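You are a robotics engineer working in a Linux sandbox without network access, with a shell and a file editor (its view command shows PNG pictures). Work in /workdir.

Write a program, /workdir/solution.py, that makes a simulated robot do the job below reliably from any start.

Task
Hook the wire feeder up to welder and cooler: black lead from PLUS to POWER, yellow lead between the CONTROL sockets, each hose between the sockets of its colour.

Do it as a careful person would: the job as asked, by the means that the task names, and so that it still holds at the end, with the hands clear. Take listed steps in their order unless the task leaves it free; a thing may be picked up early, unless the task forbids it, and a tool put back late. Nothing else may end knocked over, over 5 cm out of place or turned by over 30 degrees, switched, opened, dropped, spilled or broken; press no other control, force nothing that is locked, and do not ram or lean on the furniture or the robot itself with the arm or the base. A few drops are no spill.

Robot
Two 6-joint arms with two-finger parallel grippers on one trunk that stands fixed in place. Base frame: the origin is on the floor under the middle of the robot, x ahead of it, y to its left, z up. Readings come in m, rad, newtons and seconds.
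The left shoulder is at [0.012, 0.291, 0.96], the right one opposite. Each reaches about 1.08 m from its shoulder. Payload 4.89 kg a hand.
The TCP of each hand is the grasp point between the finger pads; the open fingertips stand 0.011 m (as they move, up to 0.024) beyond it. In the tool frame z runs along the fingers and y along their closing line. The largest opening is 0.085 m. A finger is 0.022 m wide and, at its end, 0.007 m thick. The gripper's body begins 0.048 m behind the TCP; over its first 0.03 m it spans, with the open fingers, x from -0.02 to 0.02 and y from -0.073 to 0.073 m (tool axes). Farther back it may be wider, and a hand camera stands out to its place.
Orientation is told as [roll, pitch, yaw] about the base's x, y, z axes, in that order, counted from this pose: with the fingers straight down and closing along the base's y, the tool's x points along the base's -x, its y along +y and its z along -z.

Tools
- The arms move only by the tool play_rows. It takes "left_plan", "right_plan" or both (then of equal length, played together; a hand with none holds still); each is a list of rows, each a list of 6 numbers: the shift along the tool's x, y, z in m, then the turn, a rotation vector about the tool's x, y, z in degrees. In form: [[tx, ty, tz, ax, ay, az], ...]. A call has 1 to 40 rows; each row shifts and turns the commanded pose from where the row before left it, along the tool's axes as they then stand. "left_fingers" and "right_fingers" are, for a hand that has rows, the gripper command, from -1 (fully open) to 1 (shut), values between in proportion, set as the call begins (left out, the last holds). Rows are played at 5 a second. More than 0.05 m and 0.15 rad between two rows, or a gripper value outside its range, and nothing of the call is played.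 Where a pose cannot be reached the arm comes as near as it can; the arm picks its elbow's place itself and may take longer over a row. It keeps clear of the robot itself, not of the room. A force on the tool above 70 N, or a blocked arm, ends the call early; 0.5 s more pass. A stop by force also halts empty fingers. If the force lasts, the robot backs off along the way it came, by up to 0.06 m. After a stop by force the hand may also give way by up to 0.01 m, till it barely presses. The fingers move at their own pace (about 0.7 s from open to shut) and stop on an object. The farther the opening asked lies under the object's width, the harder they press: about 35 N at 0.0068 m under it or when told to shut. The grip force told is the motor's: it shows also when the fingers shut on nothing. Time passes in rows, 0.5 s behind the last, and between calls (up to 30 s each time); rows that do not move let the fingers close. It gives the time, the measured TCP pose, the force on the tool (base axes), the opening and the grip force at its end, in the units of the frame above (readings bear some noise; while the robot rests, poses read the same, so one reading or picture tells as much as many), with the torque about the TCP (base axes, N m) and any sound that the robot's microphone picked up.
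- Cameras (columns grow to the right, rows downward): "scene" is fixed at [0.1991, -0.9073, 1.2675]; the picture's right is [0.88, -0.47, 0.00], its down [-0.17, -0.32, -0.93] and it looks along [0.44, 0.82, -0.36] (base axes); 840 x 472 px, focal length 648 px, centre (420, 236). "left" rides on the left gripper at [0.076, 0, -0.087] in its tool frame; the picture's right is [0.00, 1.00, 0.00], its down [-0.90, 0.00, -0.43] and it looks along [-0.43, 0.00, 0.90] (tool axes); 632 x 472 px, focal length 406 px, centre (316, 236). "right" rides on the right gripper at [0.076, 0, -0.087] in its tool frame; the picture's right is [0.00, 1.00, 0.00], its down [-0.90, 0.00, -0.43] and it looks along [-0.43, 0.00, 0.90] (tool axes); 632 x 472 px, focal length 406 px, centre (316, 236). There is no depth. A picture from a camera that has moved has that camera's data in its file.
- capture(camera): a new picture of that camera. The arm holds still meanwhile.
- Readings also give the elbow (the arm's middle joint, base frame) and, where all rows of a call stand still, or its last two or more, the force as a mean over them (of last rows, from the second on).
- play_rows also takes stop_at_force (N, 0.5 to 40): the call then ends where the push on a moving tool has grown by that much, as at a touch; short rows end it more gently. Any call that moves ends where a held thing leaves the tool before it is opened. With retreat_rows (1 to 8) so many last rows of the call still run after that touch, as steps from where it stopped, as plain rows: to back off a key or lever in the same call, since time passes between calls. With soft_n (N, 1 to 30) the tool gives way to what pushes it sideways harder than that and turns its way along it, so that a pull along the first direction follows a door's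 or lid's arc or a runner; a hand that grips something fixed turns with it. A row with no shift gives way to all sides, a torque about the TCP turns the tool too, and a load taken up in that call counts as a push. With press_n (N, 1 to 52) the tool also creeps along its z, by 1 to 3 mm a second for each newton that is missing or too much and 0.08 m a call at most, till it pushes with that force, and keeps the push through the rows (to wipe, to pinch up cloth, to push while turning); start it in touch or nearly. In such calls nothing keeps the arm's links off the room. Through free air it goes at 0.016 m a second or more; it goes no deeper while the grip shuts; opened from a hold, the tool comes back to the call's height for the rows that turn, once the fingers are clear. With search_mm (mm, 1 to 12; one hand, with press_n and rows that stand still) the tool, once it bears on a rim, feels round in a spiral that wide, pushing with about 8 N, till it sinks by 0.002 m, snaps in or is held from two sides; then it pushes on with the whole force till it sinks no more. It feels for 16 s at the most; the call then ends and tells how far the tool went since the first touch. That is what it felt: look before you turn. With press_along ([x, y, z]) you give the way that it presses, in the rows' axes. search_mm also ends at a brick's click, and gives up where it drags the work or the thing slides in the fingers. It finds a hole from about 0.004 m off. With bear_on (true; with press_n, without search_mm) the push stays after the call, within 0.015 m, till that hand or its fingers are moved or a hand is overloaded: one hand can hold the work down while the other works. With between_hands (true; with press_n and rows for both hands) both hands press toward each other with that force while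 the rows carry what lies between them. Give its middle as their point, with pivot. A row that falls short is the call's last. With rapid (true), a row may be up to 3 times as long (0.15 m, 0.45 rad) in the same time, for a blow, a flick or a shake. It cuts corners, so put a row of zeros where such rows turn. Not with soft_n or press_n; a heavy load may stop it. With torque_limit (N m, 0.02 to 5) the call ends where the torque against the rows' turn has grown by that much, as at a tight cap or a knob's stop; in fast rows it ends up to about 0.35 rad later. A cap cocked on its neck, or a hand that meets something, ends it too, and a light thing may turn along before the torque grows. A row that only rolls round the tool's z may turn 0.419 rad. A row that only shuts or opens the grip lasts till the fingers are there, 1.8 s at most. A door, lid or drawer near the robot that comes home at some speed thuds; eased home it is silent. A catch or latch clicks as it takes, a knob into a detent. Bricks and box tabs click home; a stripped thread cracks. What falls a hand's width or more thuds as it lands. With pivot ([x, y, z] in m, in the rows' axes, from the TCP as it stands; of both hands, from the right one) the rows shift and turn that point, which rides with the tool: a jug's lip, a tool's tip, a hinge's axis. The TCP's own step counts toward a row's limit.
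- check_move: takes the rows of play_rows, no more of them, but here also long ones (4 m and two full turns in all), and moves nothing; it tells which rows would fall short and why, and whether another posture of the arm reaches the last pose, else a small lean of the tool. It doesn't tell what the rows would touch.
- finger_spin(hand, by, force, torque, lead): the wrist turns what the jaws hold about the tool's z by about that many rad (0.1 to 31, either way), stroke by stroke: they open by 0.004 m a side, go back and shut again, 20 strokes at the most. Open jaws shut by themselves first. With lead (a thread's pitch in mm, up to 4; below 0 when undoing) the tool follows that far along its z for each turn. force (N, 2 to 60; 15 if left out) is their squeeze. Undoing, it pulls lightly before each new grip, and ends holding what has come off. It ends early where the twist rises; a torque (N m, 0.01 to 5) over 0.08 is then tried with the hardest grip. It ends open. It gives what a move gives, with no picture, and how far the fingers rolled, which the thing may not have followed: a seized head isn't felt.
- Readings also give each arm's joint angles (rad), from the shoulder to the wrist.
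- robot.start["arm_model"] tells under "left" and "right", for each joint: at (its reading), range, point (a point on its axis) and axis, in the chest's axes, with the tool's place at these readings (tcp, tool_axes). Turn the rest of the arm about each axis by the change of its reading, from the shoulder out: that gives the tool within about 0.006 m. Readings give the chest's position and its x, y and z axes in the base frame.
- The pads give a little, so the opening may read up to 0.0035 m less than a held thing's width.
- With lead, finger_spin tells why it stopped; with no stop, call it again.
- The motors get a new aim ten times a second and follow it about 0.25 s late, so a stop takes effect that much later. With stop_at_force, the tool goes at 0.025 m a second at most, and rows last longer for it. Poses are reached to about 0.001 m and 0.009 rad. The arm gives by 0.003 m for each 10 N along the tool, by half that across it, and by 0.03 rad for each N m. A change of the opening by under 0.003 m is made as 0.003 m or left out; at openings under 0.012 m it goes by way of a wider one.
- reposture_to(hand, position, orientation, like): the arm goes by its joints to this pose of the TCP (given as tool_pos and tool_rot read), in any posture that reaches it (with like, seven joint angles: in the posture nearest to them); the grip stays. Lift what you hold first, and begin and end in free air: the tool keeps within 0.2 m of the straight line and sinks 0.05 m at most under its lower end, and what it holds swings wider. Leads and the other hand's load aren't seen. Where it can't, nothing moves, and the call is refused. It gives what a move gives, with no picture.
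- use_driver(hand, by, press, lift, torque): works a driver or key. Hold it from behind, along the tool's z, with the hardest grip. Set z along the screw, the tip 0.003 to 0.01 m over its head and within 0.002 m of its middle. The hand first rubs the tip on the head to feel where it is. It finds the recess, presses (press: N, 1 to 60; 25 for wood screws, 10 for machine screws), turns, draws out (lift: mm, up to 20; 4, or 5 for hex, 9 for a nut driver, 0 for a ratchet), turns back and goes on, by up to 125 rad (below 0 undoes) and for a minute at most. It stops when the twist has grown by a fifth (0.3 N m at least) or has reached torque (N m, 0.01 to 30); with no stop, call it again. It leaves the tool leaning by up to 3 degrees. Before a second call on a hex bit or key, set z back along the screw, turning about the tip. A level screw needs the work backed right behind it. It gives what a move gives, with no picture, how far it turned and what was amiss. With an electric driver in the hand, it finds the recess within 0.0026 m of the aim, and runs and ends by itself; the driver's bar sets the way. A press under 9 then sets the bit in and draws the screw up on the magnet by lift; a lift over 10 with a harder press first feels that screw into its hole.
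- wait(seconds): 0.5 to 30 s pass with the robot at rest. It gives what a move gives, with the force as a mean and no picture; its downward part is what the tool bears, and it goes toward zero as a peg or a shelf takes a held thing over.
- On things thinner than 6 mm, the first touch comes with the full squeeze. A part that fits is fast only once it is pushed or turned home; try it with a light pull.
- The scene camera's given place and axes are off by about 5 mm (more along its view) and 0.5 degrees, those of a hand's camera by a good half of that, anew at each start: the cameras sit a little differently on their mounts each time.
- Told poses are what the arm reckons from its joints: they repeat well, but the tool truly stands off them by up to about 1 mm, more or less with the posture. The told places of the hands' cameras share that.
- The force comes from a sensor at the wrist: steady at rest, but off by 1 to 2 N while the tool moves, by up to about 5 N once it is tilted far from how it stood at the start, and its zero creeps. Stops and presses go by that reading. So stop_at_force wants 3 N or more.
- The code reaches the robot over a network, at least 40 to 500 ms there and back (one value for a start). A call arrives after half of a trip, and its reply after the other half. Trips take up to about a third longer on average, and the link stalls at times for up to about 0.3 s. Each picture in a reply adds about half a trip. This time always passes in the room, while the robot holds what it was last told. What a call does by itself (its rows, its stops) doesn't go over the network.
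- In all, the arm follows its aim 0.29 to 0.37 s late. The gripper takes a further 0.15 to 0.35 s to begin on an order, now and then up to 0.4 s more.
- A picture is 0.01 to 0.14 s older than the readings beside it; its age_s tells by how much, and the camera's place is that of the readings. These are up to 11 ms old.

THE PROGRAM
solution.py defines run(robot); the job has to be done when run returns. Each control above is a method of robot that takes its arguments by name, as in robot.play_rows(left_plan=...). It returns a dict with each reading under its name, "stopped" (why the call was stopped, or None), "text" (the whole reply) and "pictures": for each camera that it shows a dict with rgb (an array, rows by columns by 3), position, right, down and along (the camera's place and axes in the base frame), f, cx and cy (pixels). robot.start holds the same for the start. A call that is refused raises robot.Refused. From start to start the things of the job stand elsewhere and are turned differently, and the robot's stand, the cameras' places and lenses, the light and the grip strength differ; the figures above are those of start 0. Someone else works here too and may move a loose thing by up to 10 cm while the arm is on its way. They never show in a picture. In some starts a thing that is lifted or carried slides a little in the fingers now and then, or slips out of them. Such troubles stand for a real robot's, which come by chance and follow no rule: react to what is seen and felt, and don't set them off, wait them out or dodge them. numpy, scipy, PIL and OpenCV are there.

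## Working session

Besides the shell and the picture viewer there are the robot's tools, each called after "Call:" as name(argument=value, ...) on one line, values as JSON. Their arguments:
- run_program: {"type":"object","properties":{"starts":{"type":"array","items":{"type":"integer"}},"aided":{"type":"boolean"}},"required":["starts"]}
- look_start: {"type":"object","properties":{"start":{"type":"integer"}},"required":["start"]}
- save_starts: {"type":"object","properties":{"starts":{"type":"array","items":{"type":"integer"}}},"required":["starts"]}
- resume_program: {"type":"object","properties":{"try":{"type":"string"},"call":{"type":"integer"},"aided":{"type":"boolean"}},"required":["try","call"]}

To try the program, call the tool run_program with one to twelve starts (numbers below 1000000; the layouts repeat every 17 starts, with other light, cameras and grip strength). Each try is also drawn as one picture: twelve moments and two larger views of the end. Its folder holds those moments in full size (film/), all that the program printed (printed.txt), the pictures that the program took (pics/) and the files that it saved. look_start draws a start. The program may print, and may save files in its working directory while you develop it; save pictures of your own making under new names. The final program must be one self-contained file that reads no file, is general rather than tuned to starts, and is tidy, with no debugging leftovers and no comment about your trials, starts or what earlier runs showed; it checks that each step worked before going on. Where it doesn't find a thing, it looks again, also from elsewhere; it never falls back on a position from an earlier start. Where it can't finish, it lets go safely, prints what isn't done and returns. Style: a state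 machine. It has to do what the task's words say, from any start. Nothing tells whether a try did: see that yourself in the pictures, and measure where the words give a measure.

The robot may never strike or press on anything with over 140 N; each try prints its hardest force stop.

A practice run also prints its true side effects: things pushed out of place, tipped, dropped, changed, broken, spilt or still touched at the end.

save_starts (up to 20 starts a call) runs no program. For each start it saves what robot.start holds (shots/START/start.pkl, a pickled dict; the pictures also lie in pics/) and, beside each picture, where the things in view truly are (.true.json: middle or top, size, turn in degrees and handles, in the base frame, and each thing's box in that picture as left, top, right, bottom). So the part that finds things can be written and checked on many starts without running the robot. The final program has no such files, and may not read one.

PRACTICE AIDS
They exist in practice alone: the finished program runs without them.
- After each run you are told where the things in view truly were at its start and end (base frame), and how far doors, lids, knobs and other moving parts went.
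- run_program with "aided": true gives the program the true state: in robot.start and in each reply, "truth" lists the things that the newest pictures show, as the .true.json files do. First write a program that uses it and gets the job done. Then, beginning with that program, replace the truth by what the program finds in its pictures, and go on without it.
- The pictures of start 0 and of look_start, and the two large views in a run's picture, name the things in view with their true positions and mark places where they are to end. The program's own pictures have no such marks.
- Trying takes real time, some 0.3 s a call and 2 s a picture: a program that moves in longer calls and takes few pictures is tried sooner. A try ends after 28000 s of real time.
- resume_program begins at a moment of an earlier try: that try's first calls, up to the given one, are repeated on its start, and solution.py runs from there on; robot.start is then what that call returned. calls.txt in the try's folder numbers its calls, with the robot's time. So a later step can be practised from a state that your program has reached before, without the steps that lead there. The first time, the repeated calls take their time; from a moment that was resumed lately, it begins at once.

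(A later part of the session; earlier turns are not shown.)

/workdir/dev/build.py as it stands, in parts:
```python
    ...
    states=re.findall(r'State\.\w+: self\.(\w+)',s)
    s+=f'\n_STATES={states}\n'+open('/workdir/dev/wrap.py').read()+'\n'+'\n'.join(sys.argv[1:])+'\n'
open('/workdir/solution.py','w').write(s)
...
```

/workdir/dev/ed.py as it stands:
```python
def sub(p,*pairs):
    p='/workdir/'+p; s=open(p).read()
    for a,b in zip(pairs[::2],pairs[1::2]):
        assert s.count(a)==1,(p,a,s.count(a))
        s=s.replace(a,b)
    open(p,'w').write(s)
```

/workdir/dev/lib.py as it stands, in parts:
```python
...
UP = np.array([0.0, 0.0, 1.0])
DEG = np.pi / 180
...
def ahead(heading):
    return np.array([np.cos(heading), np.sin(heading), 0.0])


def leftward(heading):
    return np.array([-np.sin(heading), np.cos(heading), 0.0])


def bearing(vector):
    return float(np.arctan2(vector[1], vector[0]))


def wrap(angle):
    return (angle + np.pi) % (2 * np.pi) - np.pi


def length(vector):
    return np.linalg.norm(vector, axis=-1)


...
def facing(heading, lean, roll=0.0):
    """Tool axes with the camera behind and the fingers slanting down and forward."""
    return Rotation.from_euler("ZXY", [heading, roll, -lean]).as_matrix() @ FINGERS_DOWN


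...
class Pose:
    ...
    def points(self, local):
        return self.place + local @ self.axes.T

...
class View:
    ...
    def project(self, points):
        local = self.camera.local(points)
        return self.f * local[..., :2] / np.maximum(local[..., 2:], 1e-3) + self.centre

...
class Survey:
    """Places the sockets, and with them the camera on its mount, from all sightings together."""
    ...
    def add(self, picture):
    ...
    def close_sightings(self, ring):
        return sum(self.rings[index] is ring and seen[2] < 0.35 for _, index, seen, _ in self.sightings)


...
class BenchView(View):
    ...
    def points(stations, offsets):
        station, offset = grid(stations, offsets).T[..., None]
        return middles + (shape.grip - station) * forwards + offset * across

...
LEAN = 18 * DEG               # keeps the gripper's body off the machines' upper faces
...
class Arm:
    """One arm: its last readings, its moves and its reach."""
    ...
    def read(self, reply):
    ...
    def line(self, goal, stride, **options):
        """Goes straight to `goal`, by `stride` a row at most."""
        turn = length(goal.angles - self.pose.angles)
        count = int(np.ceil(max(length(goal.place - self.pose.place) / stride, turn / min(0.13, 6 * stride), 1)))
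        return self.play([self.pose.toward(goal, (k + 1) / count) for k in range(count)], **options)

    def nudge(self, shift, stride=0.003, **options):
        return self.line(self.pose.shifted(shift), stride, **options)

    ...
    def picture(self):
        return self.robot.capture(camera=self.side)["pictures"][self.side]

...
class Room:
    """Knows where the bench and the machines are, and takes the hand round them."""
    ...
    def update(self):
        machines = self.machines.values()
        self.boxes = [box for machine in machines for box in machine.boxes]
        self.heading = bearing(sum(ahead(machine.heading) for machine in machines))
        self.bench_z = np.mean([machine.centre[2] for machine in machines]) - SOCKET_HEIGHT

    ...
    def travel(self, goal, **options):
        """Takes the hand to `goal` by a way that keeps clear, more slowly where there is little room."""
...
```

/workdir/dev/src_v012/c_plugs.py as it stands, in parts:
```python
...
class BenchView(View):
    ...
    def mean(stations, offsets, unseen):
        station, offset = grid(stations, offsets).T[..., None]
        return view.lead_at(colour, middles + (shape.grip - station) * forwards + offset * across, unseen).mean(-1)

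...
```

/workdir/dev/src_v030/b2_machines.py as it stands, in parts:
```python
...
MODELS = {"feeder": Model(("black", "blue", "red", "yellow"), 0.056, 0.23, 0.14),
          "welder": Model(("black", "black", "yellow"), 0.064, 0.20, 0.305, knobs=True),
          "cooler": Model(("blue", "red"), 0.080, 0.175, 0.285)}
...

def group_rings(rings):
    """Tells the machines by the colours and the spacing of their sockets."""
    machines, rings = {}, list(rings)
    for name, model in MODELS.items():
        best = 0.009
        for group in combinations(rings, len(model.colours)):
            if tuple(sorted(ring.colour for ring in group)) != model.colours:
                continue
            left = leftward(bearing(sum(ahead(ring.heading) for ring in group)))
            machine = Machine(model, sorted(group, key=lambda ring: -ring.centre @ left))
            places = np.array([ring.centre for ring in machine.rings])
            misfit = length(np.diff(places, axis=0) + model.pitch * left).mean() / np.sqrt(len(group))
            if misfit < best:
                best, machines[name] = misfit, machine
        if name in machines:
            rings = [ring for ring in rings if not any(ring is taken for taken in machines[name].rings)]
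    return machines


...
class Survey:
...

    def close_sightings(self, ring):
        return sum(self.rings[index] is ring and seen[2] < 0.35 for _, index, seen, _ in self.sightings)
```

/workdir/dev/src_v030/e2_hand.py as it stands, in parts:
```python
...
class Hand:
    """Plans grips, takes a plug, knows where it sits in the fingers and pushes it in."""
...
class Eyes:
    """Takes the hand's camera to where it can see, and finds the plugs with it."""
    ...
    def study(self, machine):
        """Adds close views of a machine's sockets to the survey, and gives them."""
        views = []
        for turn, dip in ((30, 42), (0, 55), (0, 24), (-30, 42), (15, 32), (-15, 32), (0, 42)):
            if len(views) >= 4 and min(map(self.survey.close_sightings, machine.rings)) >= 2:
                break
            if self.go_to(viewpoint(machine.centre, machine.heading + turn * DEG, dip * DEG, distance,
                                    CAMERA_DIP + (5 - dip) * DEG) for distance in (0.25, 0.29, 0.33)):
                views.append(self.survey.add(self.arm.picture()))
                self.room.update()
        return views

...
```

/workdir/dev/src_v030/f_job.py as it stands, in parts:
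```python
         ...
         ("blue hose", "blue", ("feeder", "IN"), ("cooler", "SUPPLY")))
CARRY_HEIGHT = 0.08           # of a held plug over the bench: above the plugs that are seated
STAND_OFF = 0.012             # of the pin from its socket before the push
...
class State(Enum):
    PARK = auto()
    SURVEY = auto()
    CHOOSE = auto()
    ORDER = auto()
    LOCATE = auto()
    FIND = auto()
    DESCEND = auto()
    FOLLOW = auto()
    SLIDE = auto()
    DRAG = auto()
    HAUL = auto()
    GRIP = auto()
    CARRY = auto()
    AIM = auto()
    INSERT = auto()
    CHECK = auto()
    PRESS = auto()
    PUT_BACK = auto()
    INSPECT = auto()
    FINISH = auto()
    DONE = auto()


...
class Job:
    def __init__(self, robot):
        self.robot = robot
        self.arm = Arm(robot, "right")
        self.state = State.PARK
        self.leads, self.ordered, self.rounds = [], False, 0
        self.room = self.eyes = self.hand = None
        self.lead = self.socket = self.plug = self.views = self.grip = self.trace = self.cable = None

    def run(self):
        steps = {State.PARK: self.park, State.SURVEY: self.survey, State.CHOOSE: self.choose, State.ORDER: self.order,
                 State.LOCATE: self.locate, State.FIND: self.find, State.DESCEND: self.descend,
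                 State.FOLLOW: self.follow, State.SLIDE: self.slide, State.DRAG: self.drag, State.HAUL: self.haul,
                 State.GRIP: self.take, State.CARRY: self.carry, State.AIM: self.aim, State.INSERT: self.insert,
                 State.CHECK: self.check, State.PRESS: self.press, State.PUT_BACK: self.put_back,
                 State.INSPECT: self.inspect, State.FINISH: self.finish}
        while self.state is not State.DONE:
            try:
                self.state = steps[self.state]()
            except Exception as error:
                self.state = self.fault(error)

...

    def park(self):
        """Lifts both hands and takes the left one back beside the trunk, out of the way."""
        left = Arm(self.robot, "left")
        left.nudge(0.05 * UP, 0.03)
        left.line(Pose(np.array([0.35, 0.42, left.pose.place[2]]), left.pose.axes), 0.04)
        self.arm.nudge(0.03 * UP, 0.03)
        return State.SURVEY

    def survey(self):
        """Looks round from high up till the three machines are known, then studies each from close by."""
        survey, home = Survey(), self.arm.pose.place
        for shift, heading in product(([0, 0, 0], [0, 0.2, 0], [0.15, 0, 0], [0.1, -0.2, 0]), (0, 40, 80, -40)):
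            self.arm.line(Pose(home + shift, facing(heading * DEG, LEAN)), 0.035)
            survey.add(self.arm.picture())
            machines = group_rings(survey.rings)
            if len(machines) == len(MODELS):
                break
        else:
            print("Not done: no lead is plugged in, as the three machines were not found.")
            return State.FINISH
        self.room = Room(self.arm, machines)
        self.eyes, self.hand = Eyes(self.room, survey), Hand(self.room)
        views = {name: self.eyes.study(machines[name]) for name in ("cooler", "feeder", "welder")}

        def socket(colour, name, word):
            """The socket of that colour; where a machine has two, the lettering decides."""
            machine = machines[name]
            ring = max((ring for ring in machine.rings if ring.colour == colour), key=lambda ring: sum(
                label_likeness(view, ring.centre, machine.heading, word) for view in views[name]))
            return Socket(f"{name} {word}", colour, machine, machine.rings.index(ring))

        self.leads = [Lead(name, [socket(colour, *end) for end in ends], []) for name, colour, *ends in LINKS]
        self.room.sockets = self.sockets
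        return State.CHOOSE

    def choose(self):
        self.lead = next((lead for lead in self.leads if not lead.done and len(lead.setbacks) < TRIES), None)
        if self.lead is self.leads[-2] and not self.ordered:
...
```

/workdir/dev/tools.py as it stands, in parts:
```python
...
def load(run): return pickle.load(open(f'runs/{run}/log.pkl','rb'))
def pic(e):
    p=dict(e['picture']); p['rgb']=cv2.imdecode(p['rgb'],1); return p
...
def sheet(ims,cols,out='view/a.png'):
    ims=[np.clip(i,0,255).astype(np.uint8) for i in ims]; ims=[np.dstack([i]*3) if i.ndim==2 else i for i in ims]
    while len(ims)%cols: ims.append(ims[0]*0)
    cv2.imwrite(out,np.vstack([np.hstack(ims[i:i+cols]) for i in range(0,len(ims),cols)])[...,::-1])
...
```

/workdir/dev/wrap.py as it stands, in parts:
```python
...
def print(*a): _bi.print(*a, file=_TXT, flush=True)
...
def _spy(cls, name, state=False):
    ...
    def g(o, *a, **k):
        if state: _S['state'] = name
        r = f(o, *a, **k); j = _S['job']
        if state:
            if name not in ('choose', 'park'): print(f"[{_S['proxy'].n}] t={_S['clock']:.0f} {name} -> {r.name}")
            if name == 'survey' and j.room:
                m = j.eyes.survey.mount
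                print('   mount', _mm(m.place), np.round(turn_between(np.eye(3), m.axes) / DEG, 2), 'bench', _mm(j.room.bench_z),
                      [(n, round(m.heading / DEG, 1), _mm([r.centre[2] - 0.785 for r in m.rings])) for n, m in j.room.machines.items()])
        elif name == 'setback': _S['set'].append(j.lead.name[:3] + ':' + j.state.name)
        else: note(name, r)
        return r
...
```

```bash
cd /workdir && cat src/a_head.py; cat dev/tools.py; cat dev/show.py
```

```text
"""Hook the wire feeder up to the welder and the water cooler.

The right hand does the work and sees with its own camera; the left hand is parked.
A state machine (class Job) surveys the sockets, then, plug by plug, finds, grips,
carries and pushes home, and at last inspects every socket. Units are m, rad and N.
"""
from dataclasses import dataclass, replace
from enum import Enum, auto
from itertools import combinations, product

import cv2
import numpy as np
from scipy.ndimage import gaussian_filter1d, map_coordinates
from scipy.optimize import least_squares
from scipy.spatial import cKDTree
from scipy.spatial.transform import Rotation

UP = np.array([0.0, 0.0, 1.0])
DEG = np.pi / 180


# ---------------------------------------------------------------- geometry

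def ahead(heading):
    return np.array([np.cos(heading), np.sin(heading), 0.0])


def leftward(heading):
    return np.array([-np.sin(heading), np.cos(heading), 0.0])


def bearing(vector):
    return float(np.arctan2(vector[1], vector[0]))


def wrap(angle):
    return (angle + np.pi) % (2 * np.pi) - np.pi


def length(vector):
    return np.linalg.norm(vector, axis=-1)


def unit(vector):
    return vector / length(vector)[..., None]


def ramp(value, zero, one):
    return np.clip((value - zero) / (one - zero), 0, 1)


def grid(*axes):
    """All combinations of the values given for each coordinate, one a row."""
    return np.array(list(product(*axes)), float)


def spin(rotation_vector):
    return Rotation.from_rotvec(rotation_vector).as_matrix()


def turn_between(a, b):
    """The rotation vector, in a's axes, that takes orientation a to b."""
    return Rotation.from_matrix(a.T @ b).as_rotvec()


FINGERS_DOWN = np.diag([-1.0, 1.0, -1.0])


def facing(heading, lean, roll=0.0):
    """Tool axes with the camera behind and the fingers slanting down and forward."""
    return Rotation.from_euler("ZXY", [heading, roll, -lean]).as_matrix() @ FINGERS_DOWN


def level(heading, pitch=0.0):
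    """Axes that point forward, to the left and up; a pitch above zero raises the front."""
    return Rotation.from_euler("ZY", [heading, -pitch]).as_matrix()


@dataclass(frozen=True)
class Pose:
    place: np.ndarray
    axes: np.ndarray

    def __matmul__(self, other):
        return Pose(self.points(other.place), self.axes @ other.axes)

    @property
    def inverse(self):
        return Pose(-self.place @ self.axes, self.axes.T)

    @property
    def angles(self):
        """Heading, lean and roll of a tool, as `facing` takes them."""
        heading, roll, tilt = Rotation.from_matrix(self.axes @ FINGERS_DOWN).as_euler("ZXY")
        return np.array([heading, -tilt, roll])

    def points(self, local):
        return self.place + local @ self.axes.T

    def local(self, points):
        return (points - self.place) @ self.axes

    def shifted(self, shift):
        return Pose(self.place + shift, self.axes)

    def backed(self, distance):
        return self.shifted(-distance * self.axes[:, 2])

    def rolled(self, line, angle):
        """Turned about the forward axis of the pose `line`."""
        return line @ Pose(np.zeros(3), spin([angle, 0, 0])) @ line.inverse @ self

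    def toward(self, other, share):
        return Pose(self.place + share * (other.place - self.place),
                    facing(*(self.angles + share * (other.angles - self.angles))))


@dataclass(frozen=True)
class Box:
    frame: Pose
    low: tuple
    high: tuple

    @property
    def corners(self):
        return self.frame.points(grid(*zip(self.low, self.high)))

    def distance(self, points):
        local = self.frame.local(points)
        beyond = np.maximum(self.low - local, local - self.high)
        return length(np.maximum(beyond, 0)) + np.minimum(beyond.max(-1), 0)


class View:
    """A picture with its camera; `mount` corrects the told place and axes."""

    def __init__(self, picture, mount):
        self.rgb = np.asarray(picture["rgb"], np.float32)
        axes = np.array([picture["right"], picture["down"], picture["along"]], float).T
        self.told = Pose(np.array(picture["position"], float), Rotation.from_matrix(axes).as_matrix())
        self.f = float(picture["f"])
        self.centre = np.array([picture["cx"], picture["cy"]], float) - 0.5
        self.camera = self.told @ mount
        self.place = self.camera.place

    def project(self, points):
        local = self.camera.local(points)
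        return self.f * local[..., :2] / np.maximum(local[..., 2:], 1e-3) + self.centre

    def rays(self, pixels):
        flat = (np.asarray(pixels, float) - self.centre) / self.f
        return np.concatenate([flat, np.ones_like(flat[..., :1])], -1) @ self.camera.axes.T

    def on_plane(self, pixels, point, normal):
        rays = self.rays(pixels)
        return self.place + rays * ((point - self.place) @ normal / (rays @ normal))[..., None]

    def depth(self, points):
        return self.camera.local(points)[..., 2]

    def shows(self, pixels, border=0):
        height, width = self.rgb.shape[:2]
        u, v = pixels[..., 0], pixels[..., 1]
        return (u >= border) & (v >= border) & (u <= width - 1 - border) & (v <= height - 1 - border)


def sample(image, pixels):
    """Bilinear look-up in a one-channel image."""
    return map_coordinates(image, [pixels[..., 1], pixels[..., 0]], order=1, mode="nearest")


import pickle,sys,time,glob,os,subprocess
os.chdir('/workdir')
_s=''.join(open(f).read() for f in sorted(glob.glob('src/*.py'),key=lambda f:f.split('/')[-1].replace('b2_','b~').replace('e2_','e~')))
exec(_s)
np.set_printoptions(suppress=True,linewidth=200)
def load(run): return pickle.load(open(f'runs/{run}/log.pkl','rb'))
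def pic(e):
    p=dict(e['picture']); p['rgb']=cv2.imdecode(p['rgb'],1); return p
def machines(e): return {n:Machine(MODELS[n],[Ring(*r) for r in rs]) for n,rs in e['machines'].items()}
def bview(e,seated=False):
    solids=[b.corners for m in machines(e).values() for b in m.boxes]
    if seated:
        for n,c,ce,h,pl in e['plugged']:
            if pl: solids.append(Box(Pose(ce,level(h)),(-0.05,-0.009,-0.009),(0,0.009,0.009)).corners)
    return BenchView(pic(e),Pose(*e['mount']),e['bench'],solids)
def true_plugs(e,colour=None):
    out=[]
    for t in e['truth'] or []:
        if 'plug' in t['name'] and (colour is None or t['name'].startswith(colour)):
            c=t['name'].split()[0]; h=(t['yaw']+90)*DEG; p=(t.get('tilt',90)-90)*DEG
            out.append(Plug(c,np.array(t['centre'])+level(h,p)[:,0]*(SHAPES[c].length/2-SHAPES[c].grip),h,p))
    return out
def crop(im,c,r=70,z=3):
    im=np.clip(im,0,255).astype(np.uint8)
    if im.ndim==2: im=np.dstack([im]*3)
    M=np.array([[z,0,z*(r-c[0])],[0,z,z*(r-c[1])]],float)
    return cv2.warpAffine(im,M,(2*r*z,2*r*z),flags=cv2.INTER_CUBIC)
def draw(im,px,c,r=70,z=3,col=(0,255,0)):
    for p in px: cv2.circle(im,tuple(np.round((p-c+r)*z).astype(int).tolist()),1,col,-1)
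    return im
def sheet(ims,cols,out='view/a.png'):
    ims=[np.clip(i,0,255).astype(np.uint8) for i in ims]; ims=[np.dstack([i]*3) if i.ndim==2 else i for i in ims]
    while len(ims)%cols: ims.append(ims[0]*0)
    cv2.imwrite(out,np.vstack([np.hstack(ims[i:i+cols]) for i in range(0,len(ims),cols)])[...,::-1])
def note(*a): pass
exec(open('dev/tools.py').read())
# show.py run:n run:n ... (the pictures at or just before those calls; top 330 rows)
ims=[];cache={}
for a in sys.argv[1:]:
    run,n=a.split(':'); L=cache.setdefault(run,load(run)); e=[e for e in L if e['n']<=int(n)][-1]
    im=np.ascontiguousarray(np.clip(255*(pic(e)['rgb'][:400]/255)**0.8,0,255).astype(np.uint8)); cv2.putText(im,f"{run[4:]} {e['n']}",(5,395),0,0.6,(0,255,0),2); ims.append(cv2.resize(im,None,fx=0.7,fy=0.7,interpolation=cv2.INTER_AREA))
sheet(ims,3)
```

```bash
cd /workdir && cat > dev/sv.py <<'E'
exec(open('dev/tools.py').read())
L=load(sys.argv[1]); S=Survey(); ims=[]
for e in L:
    if e['state']!='survey': break
    k=len(S.sightings); v=S.add(pic(e))
    print(e['n'],[(S.rings[i].colour[:3],i,(v.camera.points(s)*1e3).round().astype(int).tolist(),round(float(s[2]),2)) for _,i,s,_ in S.sightings[k:]])
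    im=np.ascontiguousarray(np.clip(v.rgb,0,255).astype(np.uint8))
    for _,i,s,_ in S.sightings[k:]:
        p=v.project(v.camera.points(s)); cv2.putText(im,str(i),(int(p[0]),int(p[1])),0,0.6,(0,255,0),2)
    ims.append(cv2.resize(im,None,fx=.6,fy=.6,interpolation=cv2.INTER_AREA))
for i,r in enumerate(S.rings): print(i,r.colour,(r.centre*1e3).round(1),S.close_sightings(r))
sheet(ims,4)
E
python3 dev/sv.py 030_start117
```

```text
5 [('blu', 0, [976, -162, 786], 0.62), ('red', 1, [865, -122, 785], 0.55), ('red', 2, [1052, -209, 765], 0.69)]
7 [('red', 3, [1026, -225, 784], 0.71), ('blu', 0, [976, -162, 783], 0.72), ('bla', 4, [669, 127, 788], 0.68), ('bla', 5, [624, 173, 787], 0.68), ('yel', 6, [717, 95, 779], 0.7), ('red', 1, [863, -124, 784], 0.67), ('blu', 7, [825, -82, 782], 0.67), ('yel', 8, [793, -28, 772], 0.69), ('bla', 9, [745, -6, 788], 0.66)]
9 [('blu', 0, [980, -167, 786], 0.26), ('red', 1, [868, -129, 786], 0.26), ('red', 3, [1032, -228, 786], 0.23)]
11 [('red', 3, [1031, -228, 787], 0.25), ('blu', 0, [980, -166, 786], 0.25)]
13 [('red', 3, [1031, -227, 786], 0.25), ('blu', 0, [980, -166, 786], 0.25)]
15 [('red', 3, [1031, -227, 787], 0.26), ('blu', 0, [980, -166, 786], 0.23)]
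17 [('bla', 5, [632, 173, 787], 0.38), ('bla', 4, [677, 129, 786], 0.36), ('bla', 9, [753, -6, 787], 0.27), ('yel', 10, [792, -46, 787], 0.25), ('blu', 7, [830, -87, 787], 0.23), ('red', 1, [868, -127, 787], 0.21)]
19 [('blu', 0, [980, -166, 786], 0.28), ('yel', 6, [722, 83, 787], 0.27), ('bla', 9, [753, -5, 787], 0.24), ('yel', 10, [791, -46, 787], 0.24), ('red', 1, [868, -127, 787], 0.24), ('blu', 7, [830, -86, 787], 0.24)]
21 [('blu', 0, [979, -166, 786], 0.29), ('yel', 6, [721, 82, 787], 0.28), ('bla', 9, [753, -5, 787], 0.24), ('red', 1, [867, -127, 787], 0.24), ('yel', 10, [791, -46, 787], 0.24), ('blu', 7, [829, -86, 787], 0.24)]
23 [('red', 3, [1031, -227, 786], 0.39), ('red', 1, [867, -127, 787], 0.28), ('blu', 7, [829, -86, 786], 0.25), ('yel', 10, [791, -46, 787], 0.23), ('bla', 9, [752, -5, 787], 0.21)]
25 [('bla', 4, [677, 128, 787], 0.32), ('yel', 6, [721, 83, 787], 0.31), ('bla', 9, [753, -5, 786], 0.26), ('yel', 11, [912, 216, 614], 0.58), ('blu', 7, [829, -86, 786], 0.23), ('red', 1, [867, -127, 786], 0.22)]
27 [('red', 3, [1031, -227, 786], 0.35), ('blu', 0, [979, -166, 786], 0.33), ('red', 1, [867, -127, 787], 0.26), ('blu', 7, [829, -86, 786], 0.25), ('yel', 10, [790, -46, 787], 0.24), ('bla', 9, [752, -5, 787], 0.22)]
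29 [('blu', 0, [980, -166, 786], 0.29), ('yel', 6, [721, 83, 787], 0.27), ('bla', 9, [752, -5, 787], 0.24), ('yel', 10, [791, -46, 787], 0.24), ('red', 1, [867, -127, 787], 0.24), ('blu', 7, [829, -86, 786], 0.24)]
31 [('bla', 5, [631, 174, 787], 0.27), ('bla', 4, [676, 129, 787], 0.25), ('bla', 12, [850, 263, 559], 0.52)]
33 [('bla', 5, [631, 174, 787], 0.25), ('bla', 4, [676, 129, 787], 0.25), ('yel', 6, [721, 84, 787], 0.25), ('bla', 9, [752, -4, 786], 0.22)]
35 [('bla', 5, [631, 174, 787], 0.25), ('bla', 4, [676, 129, 787], 0.25), ('yel', 6, [720, 83, 787], 0.25), ('bla', 9, [752, -4, 787], 0.21)]
37 [('bla', 9, [752, -4, 787], 0.28), ('yel', 6, [721, 84, 787], 0.27), ('bla', 4, [676, 129, 787], 0.25), ('bla', 5, [631, 175, 787], 0.22)]
0 blue [ 980.6 -165.7  786. ] 8
1 red [ 868.3 -126.4  786. ] 8
2 red [1058.4 -212.6  764.5] 0
3 red [1032.2 -226.9  786.1] 5
4 black [676.4 129.4 786.4] 5
5 black [631.5 174.9 786.5] 4
6 yellow [721.4  83.9 786.4] 7
7 blue [829.7 -85.8 786.1] 7
8 yellow [800.3 -27.1 771.8] 0
9 black [752.9  -4.4 786.2] 10
10 yellow [791.3 -45.1 786.2] 6
11 yellow [912.7 217.9 612.8] 0
12 black [850.6 263.8 557.7] 0
```

View /workdir/view/a.png

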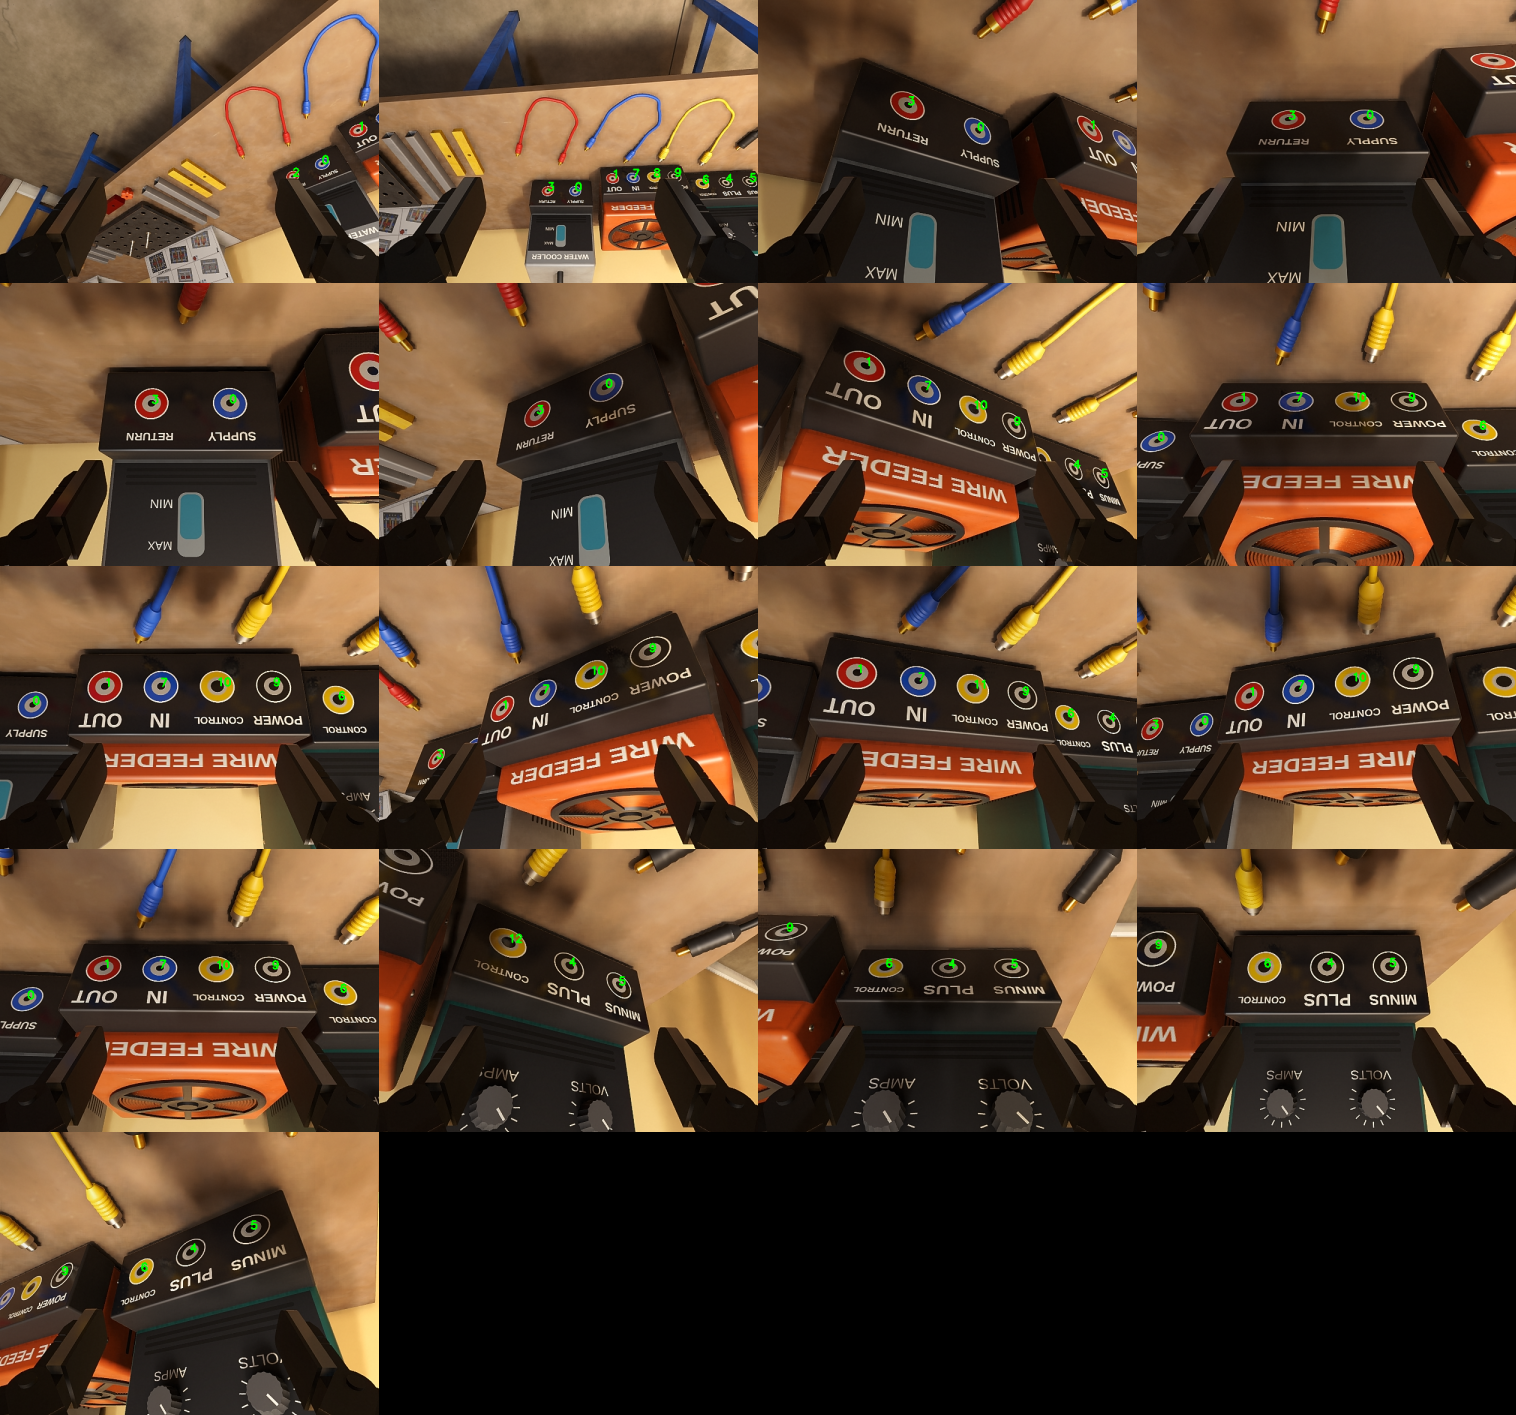

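```bash
cd /workdir && python3 - <<'E'
exec(open('dev/ed.py').read())
s=open('src/f_job.py').read()
a=s.index('    def park(self):'); b=s.index('        def socket(colour, name, word):')
s=s[:a]+'''    def park(self):
        """Lifts both hands and takes the left one back beside the trunk, out of the way."""
        left = Arm(self.robot, "left")
        left.nudge(0.05 * UP, 0.03)
        left.line(Pose(np.array([0.35, 0.42, left.pose.place[2]]), left.pose.axes), 0.04)
        self.arm.nudge(0.03 * UP, 0.03)
        self.lookouts = (Pose(place, facing(heading * DEG, LEAN))
                         for place in self.arm.pose.place + LOOKOUTS for heading in (0, 40, 80, -40))
        return State.SURVEY

    def survey(self):
        """Looks round from high up till the three machines are roughly known."""
        survey = Survey()
        for pose in self.lookouts:
            if self.room:
                self.room.travel(pose)
            else:
                self.arm.line(pose, 0.035)
            survey.add(self.arm.picture())
            machines = group_rings(survey.rings, 0.009)
            if len(machines) == len(MODELS):
                self.room = Room(self.arm, machines)
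                self.eyes, self.hand = Eyes(self.room, survey), Hand(self.room)
                return State.STUDY
        print("Not done: no lead is plugged in, as the three machines were not found.")
        return State.FINISH

    def study(self):
        """Studies each machine from close by. Only the sockets that show there count."""
        views = {name: self.eyes.study(self.room.machines[name]) for name in ("cooler", "feeder", "welder")}
        machines = group_rings(filter(self.eyes.survey.confirms, self.eyes.survey.rings), 0.001)
        if len(machines) < len(MODELS):
            return State.SURVEY
        self.room.machines = machines
        self.room.update()

'''+s[b:]
open('src/f_job.py','w').write(s)
sub('src/f_job.py',
'''    SURVEY = auto()
''','''    SURVEY = auto()
    STUDY = auto()
''',
'''CARRY_HEIGHT = 0.08 ''','''LOOKOUTS = np.array([[0, 0, 0], [0, 0.2, 0], [0.15, 0, 0], [0.1, -0.2, 0]])    # from where the hand starts
CARRY_HEIGHT = 0.08 ''',
"        self.room = self.eyes = self.hand = None","        self.lookouts = self.room = self.eyes = self.hand = None",
'''        steps = {State.PARK: self.park, State.SURVEY: self.survey, State.CHOOSE: self.choose, State.ORDER: self.order,
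                 State.LOCATE: self.locate, State.FIND: self.find, State.DESCEND: self.descend,
''','''        steps = {State.PARK: self.park, State.SURVEY: self.survey, State.STUDY: self.study, State.CHOOSE: self.choose,
                 State.ORDER: self.order, State.LOCATE: self.locate, State.FIND: self.find, State.DESCEND: self.descend,
''')
sub('src/b2_machines.py',
'def group_rings(rings):','def group_rings(rings, tolerance):',
'        best = 0.009','        best = tolerance',
'''    def close_sightings(self, ring):
        return sum(self.rings[index] is ring and seen[2] < 0.35 for _, index, seen, _ in self.sightings)
''','''    def confirms(self, ring):
        """Whether a ring has shown twice from close by."""
        return sum(self.rings[index] is ring and seen[2] < 0.35 for _, index, seen, _ in self.sightings) >= 2
''')
sub('src/e2_hand.py','min(map(self.survey.close_sightings, machine.rings)) >= 2','all(map(self.survey.confirms, machine.rings))')
sub('dev/wrap.py',"if name == 'survey' and j.room:","if name == 'study' and j.room:")
sub('dev/sv.py',"if e['state']!='survey': break","if e['state'] not in ('survey','study'): break","S.close_sightings(r)","S.confirms(r)")
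E
cat > dev/sv_all.py <<'E'
exec(open('dev/tools.py').read())
from multiprocessing import Pool
def one(run):
    try: L=load(run)
    except Exception as e: return None
    S=Survey(); n=0; far=None
    for e in L:
        if e['state'] not in ('survey','study'): break
        S.add(pic(e)); n+=1
        if far is None and len(group_rings(S.rings,0.009))==3: far=n
    if not n: return None
    M=group_rings(filter(S.confirms,S.rings),0.001)
    mis=[]
    for m in M.values():
        left=leftward(bearing(sum(ahead(r.heading) for r in m.rings))); P=np.array([r.centre for r in m.rings])
        mis.append(round(1e3*length(np.diff(P,axis=0)+m.model.pitch*left).mean()/np.sqrt(len(P)),2))
    M2=group_rings(filter(S.confirms,S.rings),0.009)
    return run,far,n,len(S.rings),sum(map(S.confirms,S.rings)),len(M),len(M2),mis
if __name__=='__main__':
    runs=[d[5:] for d in sorted(glob.glob('runs/0[23]*_start*'))]
    with Pool(8) as p:
        for r in p.map(one,runs):
            if r: print(*r)
E
nproc; OMP_NUM_THREADS=1 timeout 550 python3 dev/sv_all.py | head -60
```

```text
2
020_start53 2 14 9 9 3 3 [np.float64(0.18), np.float64(0.19), np.float64(0.69)]
020_start54 3 15 9 9 3 3 [np.float64(0.32), np.float64(0.43), np.float64(0.31)]
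020_start56 3 15 9 9 3 3 [np.float64(0.31), np.float64(0.14), np.float64(0.34)]
020_start58 3 15 9 9 3 3 [np.float64(0.06), np.float64(0.36), np.float64(0.22)]
020_start59 3 15 9 9 3 3 [np.float64(0.13), np.float64(0.44), np.float64(0.91)]
020_start61 3 15 9 9 3 3 [np.float64(0.33), np.float64(0.74), np.float64(0.44)]
020_start62 3 15 9 9 3 3 [np.float64(0.08), np.float64(0.14), np.float64(0.05)]
020_start63 2 14 9 9 3 3 [np.float64(0.19), np.float64(0.09), np.float64(0.53)]
020_start64 2 14 9 9 3 3 [np.float64(0.11), np.float64(0.26), np.float64(0.34)]
020_start65 3 15 9 9 3 3 [np.float64(0.03), np.float64(0.06), np.float64(0.34)]
020_start66 2 14 10 9 3 3 [np.float64(0.1), np.float64(0.22), np.float64(0.77)]
020_start67 2 14 10 9 3 3 [np.float64(0.04), np.float64(0.19), np.float64(0.25)]
023_start68 2 14 9 9 3 3 [np.float64(0.07), np.float64(0.06), np.float64(0.61)]
023_start69 2 14 10 9 3 3 [np.float64(0.22), np.float64(0.04), np.float64(0.53)]
023_start72 2 14 9 9 3 3 [np.float64(0.23), np.float64(0.09), np.float64(0.97)]
023_start74 2 14 9 9 3 3 [np.float64(0.07), np.float64(0.13), np.float64(0.43)]
023_start75 2 14 9 9 3 3 [np.float64(0.06), np.float64(0.16), np.float64(0.24)]
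023_start76 2 14 9 9 3 3 [np.float64(0.1), np.float64(0.2), np.float64(0.77)]
023_start77 2 14 9 9 3 3 [np.float64(0.17), np.float64(0.28), np.float64(0.24)]
023_start78 3 15 9 9 3 3 [np.float64(0.13), np.float64(0.1), np.float64(0.38)]
023_start80 2 14 9 9 3 3 [np.float64(0.06), np.float64(0.14), np.float64(0.07)]
023_start81 2 14 9 9 3 3 [np.float64(0.22), np.float64(0.15), np.float64(0.67)]
023_start82 3 15 9 9 3 3 [np.float64(0.14), np.float64(0.37), np.float64(0.54)]
023_start83 3 15 10 9 3 3 [np.float64(0.21), np.float64(0.44), np.float64(0.04)]
024_start100 3 15 10 9 3 3 [np.float64(0.15), np.float64(0.12), np.float64(0.22)]
024_start109 6 18 10 9 3 3 [np.float64(0.1), np.float64(0.32), np.float64(0.41)]
024_start110 2 14 10 9 3 3 [np.float64(0.14), np.float64(0.06), np.float64(0.28)]
024_start112 2 14 9 9 3 3 [np.float64(0.04), np.float64(0.09), np.float64(0.27)]
024_start84 3 15 10 9 3 3 [np.float64(0.1), np.float64(0.34), np.float64(0.09)]
024_start92 3 15 9 9 3 3 [np.float64(0.1), np.float64(0.53), np.float64(0.43)]
024_start93 2 14 9 9 3 3 [np.float64(0.09), np.float64(0.09), np.float64(0.13)]
024_start94 3 15 9 9 3 3 [np.float64(0.09), np.float64(0.19), np.float64(0.23)]
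024_start95 2 14 9 9 3 3 [np.float64(0.17), np.float64(0.16), np.float64(0.73)]
024_start96 2 14 9 9 3 3 [np.float64(0.22), np.float64(0.37), np.float64(0.52)]
024_start97 3 15 9 9 3 3 [np.float64(0.09), np.float64(0.27), np.float64(0.52)]
024_start98 3 15 9 9 3 3 [np.float64(0.06), np.float64(0.46), np.float64(0.43)]
030_start113 2 14 9 9 3 3 [np.float64(0.07), np.float64(0.18), np.float64(0.56)]
030_start115 13 25 10 9 3 3 [np.float64(0.17), np.float64(0.39), np.float64(0.2)]
030_start117 2 17 13 9 3 3 [np.float64(0.07), np.float64(0.14), np.float64(0.6)]
030_start120 2 14 10 9 3 3 [np.float64(0.14), np.float64(0.07), np.float64(0.24)]
030_start122 2 14 9 9 3 3 [np.float64(0.16), np.float64(0.06), np.float64(0.64)]
030_start126 3 15 9 9 3 3 [np.float64(0.08), np.float64(0.13), np.float64(0.3)]
030_start127 6 18 9 9 3 3 [np.float64(0.1), np.float64(0.3), np.float64(0.57)]
030_start128 3 15 9 9 3 3 [np.float64(0.11), np.float64(0.06), np.float64(0.2)]
030_start129 2 14 9 9 3 3 [np.float64(0.13), np.float64(0.09), np.float64(0.24)]
030_start131 3 15 9 9 3 3 [np.float64(0.1), np.float64(0.35), np.float64(0.43)]
030_start143 2 14 10 9 3 3 [np.float64(0.11), np.float64(0.13), np.float64(0.75)]
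030_start144 3 15 10 9 3 3 [np.float64(0.1), np.float64(0.09), np.float64(0.37)]
```

```bash
cd /workdir && awk '/yellow/{f=1} /search (red|blue)/{f=0} f' runs/030_start129/log.txt | grep -v -E "push|locate|likeness|pair_up" | cut -c1-150 | head -120
```

```text
   [118] search yellow sc 1.00 at [-68, 25, 9] f.CONTROL h -32 p 0 ; yellow sc 1.00 at [-150, -78, 9] f.CONTROL h -39 p -0 
   [122] plug_grip grip open 31 lean 18 clutter 1.00
[122] t=221 find -> FOLLOW
   [126] cable grip open 18 lean 22 clutter 0.02 70.7
   [133] touch True -0.9
[134] t=242 follow -> DRAG
   [135] opening 6.4
   [135] drag 1000.0 [-94.6, -132.3] [-20.0, 60.0, 0.0] 464.9
   [137] stop: stopped in row 4 (right hand): the force on the tool changed by as muc heard: None 
   [141] shed 70.0
yellow lead: the plug had to be drawn out
[142] t=262 drag -> CHOOSE
   [149] search yellow sc 1.00 at [-149, -78, 9] f.CONTROL h -40 p 0 ; yellow sc 1.00 at [-67, 24, 9] f.CONTROL h -33 p 0 
   [153] plug_grip grip open 31 lean 18 clutter 1.00
[153] t=284 find -> FOLLOW
   [157] cable grip open 18 lean 22 clutter 0.00 80.5
   [162] touch True -0.7
[163] t=304 follow -> DRAG
   [164] opening 6.8
   [164] drag 1000.0 [-94.3, -132.8] [-20.0, 60.0, 0.0] 463.8
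   [166] stop: stopped in row 4 (right hand): the force on the tool changed by as muc heard: None 
   [170] shed 70.0
yellow lead: the plug had to be drawn out
[171] t=323 drag -> CHOOSE
   [178] search yellow sc 1.00 at [-150, -79, 9] f.CONTROL h -39 p -0 ; yellow sc 1.00 at [-68, 24, 9] f.CONTROL h -33 p 0 
   [182] plug_grip grip open 31 lean 18 clutter 1.00
[182] t=341 find -> FOLLOW
   [186] cable grip open 18 lean 22 clutter 0.02 70.7
   [191] touch True -0.9
[192] t=360 follow -> DRAG
   [193] opening 6.4
   [193] drag 1000.0 [-94.8, -133.1] [-20.0, 60.0, 0.0] 464.5
   [195] stop: stopped in row 5 (right hand): the force on the tool changed by as muc heard: None 
   [199] shed 70.4
yellow lead: the plug had to be drawn out
[200] t=379 drag -> CHOOSE
   [207] search yellow sc 1.00 at [-70, 22, 9] f.CONTROL h -33 p 0 ; yellow sc 1.00 at [-150, -78, 9] f.CONTROL h -39 p -0 
   [211] plug_grip grip open 28 lean 18 clutter 0.02
[211] t=400 find -> DESCEND
   [218] touch True 3.3
yellow lead: a finger landed on something
[219] t=420 descend -> CHOOSE
   [226] search yellow sc 1.00 at [-70, 22, 9] f.CONTROL h -33 p 0 ; yellow sc 1.00 at [-149, -79, 9] f.CONTROL h -40 p -0 
   [230] plug_grip grip open 31 lean 18 clutter 0.00
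[230] t=437 find -> DESCEND
   [236] touch True -0.9
[237] t=450 descend -> GRIP
   [238] opening 18.8
[238] t=452 take -> CARRY
   [238] away 2.0 -98.0
[240] t=460 carry -> AIM
   [241] hold sc 0.84 d [-0.2, -0.1, -0.9] dp -1.4  sc 0.89 d [1.3, -0.1, -1.9] dp -0.2 
   [241] roll [42.9, 18.0, 0.0] -0.9 [52.8, 29.8, 10.8]
[244] t=468 aim -> INSERT
   [253] stop: None heard: snap 
[256] t=493 insert -> CHOOSE
   [265] search yellow sc 0.99 at [-39, 48, 9] f.CONTROL h -24 p -0 
   [269] plug_grip grip open 31 lean 18 clutter 2.00
[269] t=516 find -> FOLLOW
   [273] cable grip open 18 lean 22 clutter 0.00 153.9
   [280] touch True -0.9
[281] t=538 follow -> DRAG
   [282] opening 4.8
   [282] drag 0.0 [-65.7, -110.0] [10.0, -160.0, 0.0] 1545.5
   [288] shed 70.0
yellow lead: the plug had to be drawn out
[289] t=563 drag -> CHOOSE
   [300] search yellow sc 0.93 at [-31, 68, 9] f.CONTROL h -10 p -0 
   [304] plug_grip grip open 31 lean 28 clutter 1.71
[304] t=594 find -> FOLLOW
   [308] cable grip open 12 lean 22 clutter 0.01 60.7
   [314] touch True 18.9
yellow lead: no place to take the cable
[315] t=618 follow -> CHOOSE
   [322] search yellow sc 0.88 at [-31, 69, 9] f.CONTROL h -8 p -0 
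   [326] plug_grip grip open 31 lean 28 clutter 1.80
[326] t=637 find -> FOLLOW
   [330] cable grip open 12 lean 6 clutter 0.03 43.9
   [336] touch True 34.9
yellow lead: no place to take the cable
[337] t=661 follow -> CHOOSE
   [348] search yellow sc 0.96 at [-31, 69, 9] f.CONTROL h -9 p -0 
   [352] plug_grip grip open 31 lean 28 clutter 1.74
[352] t=692 find -> DESCEND
   [358] touch True 43.4
yellow lead: a finger landed on something
[359] t=708 descend -> CHOOSE
   [370] search yellow sc 0.93 at [-31, 68, 9] f.CONTROL h -9 p -0 
   [374] plug_grip grip open 31 lean 16 clutter 1.84
[374] t=735 find -> FOLLOW
   [378] cable grip open 12 lean 6 clutter 0.00 70.9
   [385] touch True -0.9
[386] t=756 follow -> DRAG
   [387] opening 5.6
   [387] drag 1000.0 [-56.8, -90.4] [-40.0, 40.0, 0.0] 150.1
   [393] shed 70.4
yellow lead: the plug had to be drawn out
[394] t=778 drag -> CHOOSE
   [401] search yellow sc 1.00 at [-95, -20, 9] w.CONTROL h 15 p 0 
   [405] plug_grip grip open 31 lean 18 clutter 0.00
[405] t=796 find -> DESCEND
   [412] touch True -0.7
[413] t=810 descend -> GRIP
   [414] opening 18.8
[414] t=812 take -> CARRY
   [414] away 0.0 115.5
[416] t=818 carry -> AIM
   [417] hold sc 0.59 d [-0.3, 0.5, -0.7] dp -0.5  sc 0.69 d [2.7, 0.6, -2.8] dp 2.0 
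   [417] roll [49.9, 17.8, 0.0] -0.4 [51.9, 21.2, 10.3]
[422] t=828 aim -> INSERT
   [429] stop: None heard: snap 
[432] t=850 insert -> CHOOSE
   [661] socket feeder CONTROL -1.2 yellow sc 1.00 at [-21, 1, 44] f.CONTROL h -1 p 2 
   [665] socket feeder POWER -0.5 black sc 1.00 at [-23, 1, 44] f.POWER h -1 p 1 
   [669] socket welder CONTROL -0.4 yellow sc 1.00 at [-20, 0, 45] w.CONTROL h -0 p -0 
   [673] socket welder PLUS 0.3 black sc 1.00 at [-23, 0, 45] w.PLUS h 1 p 2 
[673] t=1321 inspect -> FINISH
[675] t=1325 finish -> DONE
```

```bash
cd /workdir && sed -i 's/self.eyes.survey.rings), 0.001)/self.eyes.survey.rings), 0.003)/' src/f_job.py && python3 dev/sv.py 030_start115 | head -13 | cut -c1-330
```

```text
5 [('yel', 0, [771, -77, 784], 0.62), ('bla', 1, [727, -42, 788], 0.58), ('yel', 2, [690, 50, 785], 0.56), ('red', 3, [856, -152, 781], 0.68), ('blu', 4, [813, -114, 783], 0.65)]
7 [('blu', 5, [910, -238, 788], 0.67), ('bla', 1, [723, -46, 791], 0.66), ('bla', 6, [575, 106, 792], 0.64), ('red', 3, [850, -154, 784], 0.68), ('blu', 4, [813, -114, 781], 0.68), ('bla', 7, [631, 78, 788], 0.66)]
9 [('bla', 6, [577, 106, 789], 0.7), ('bla', 7, [631, 71, 791], 0.68), ('yel', 2, [691, 51, 780], 0.68), ('bla', 1, [725, -47, 789], 0.61), ('yel', 0, [771, -79, 782], 0.6), ('blu', 4, [809, -119, 786], 0.58), ('red', 3, [851, -156, 784], 0.56)]
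11 [('blu', 5, [913, -239, 785], 0.6), ('red', 3, [847, -157, 788], 0.53)]
13 [('bla', 6, [579, 112, 786], 0.48), ('bla', 7, [632, 79, 788], 0.52)]
15 [('bla', 1, [726, -44, 788], 0.57), ('bla', 6, [578, 110, 788], 0.56), ('bla', 7, [633, 78, 787], 0.58)]
17 [('bla', 6, [579, 109, 788], 0.57), ('yel', 2, [689, 48, 785], 0.54), ('bla', 1, [727, -44, 788], 0.48), ('yel', 0, [770, -80, 784], 0.47), ('bla', 7, [636, 82, 782], 0.56)]
19 []
21 [('blu', 4, [811, -119, 785], 0.54), ('yel', 0, [772, -79, 782], 0.52), ('bla', 1, [728, -44, 786], 0.48), ('red', 3, [851, -157, 785], 0.57)]
23 [('yel', 2, [690, 48, 782], 0.61), ('yel', 8, [972, -295, 785], 0.6), ('blu', 5, [914, -241, 787], 0.6), ('blu', 4, [810, -120, 786], 0.59), ('yel', 0, [772, -79, 780], 0.6), ('bla', 7, [634, 75, 788], 0.59), ('bla', 1, [727, -47, 789], 0.58), ('bla', 6, [579, 106, 788], 0.57), ('red', 3, [851, -157, 786], 0.6)]
25 [('bla', 7, [635, 73, 789], 0.67), ('bla', 1, [728, -49, 790], 0.6), ('yel', 0, [773, -78, 780], 0.59), ('blu', 4, [811, -120, 786], 0.56), ('blu', 5, [914, -242, 788], 0.49), ('red', 3, [853, -157, 785], 0.54), ('bla', 6, [581, 106, 787], 0.68)]
27 [('red', 3, [853, -156, 784], 0.46), ('blu', 4, [814, -117, 780], 0.42)]
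29 [('red', 9, [971, -297, 785], 0.68), ('blu', 5, [914, -242, 785], 0.65), ('red', 3, [848, -160, 787], 0.6), ('blu', 4, [808, -123, 787], 0.57)]
```

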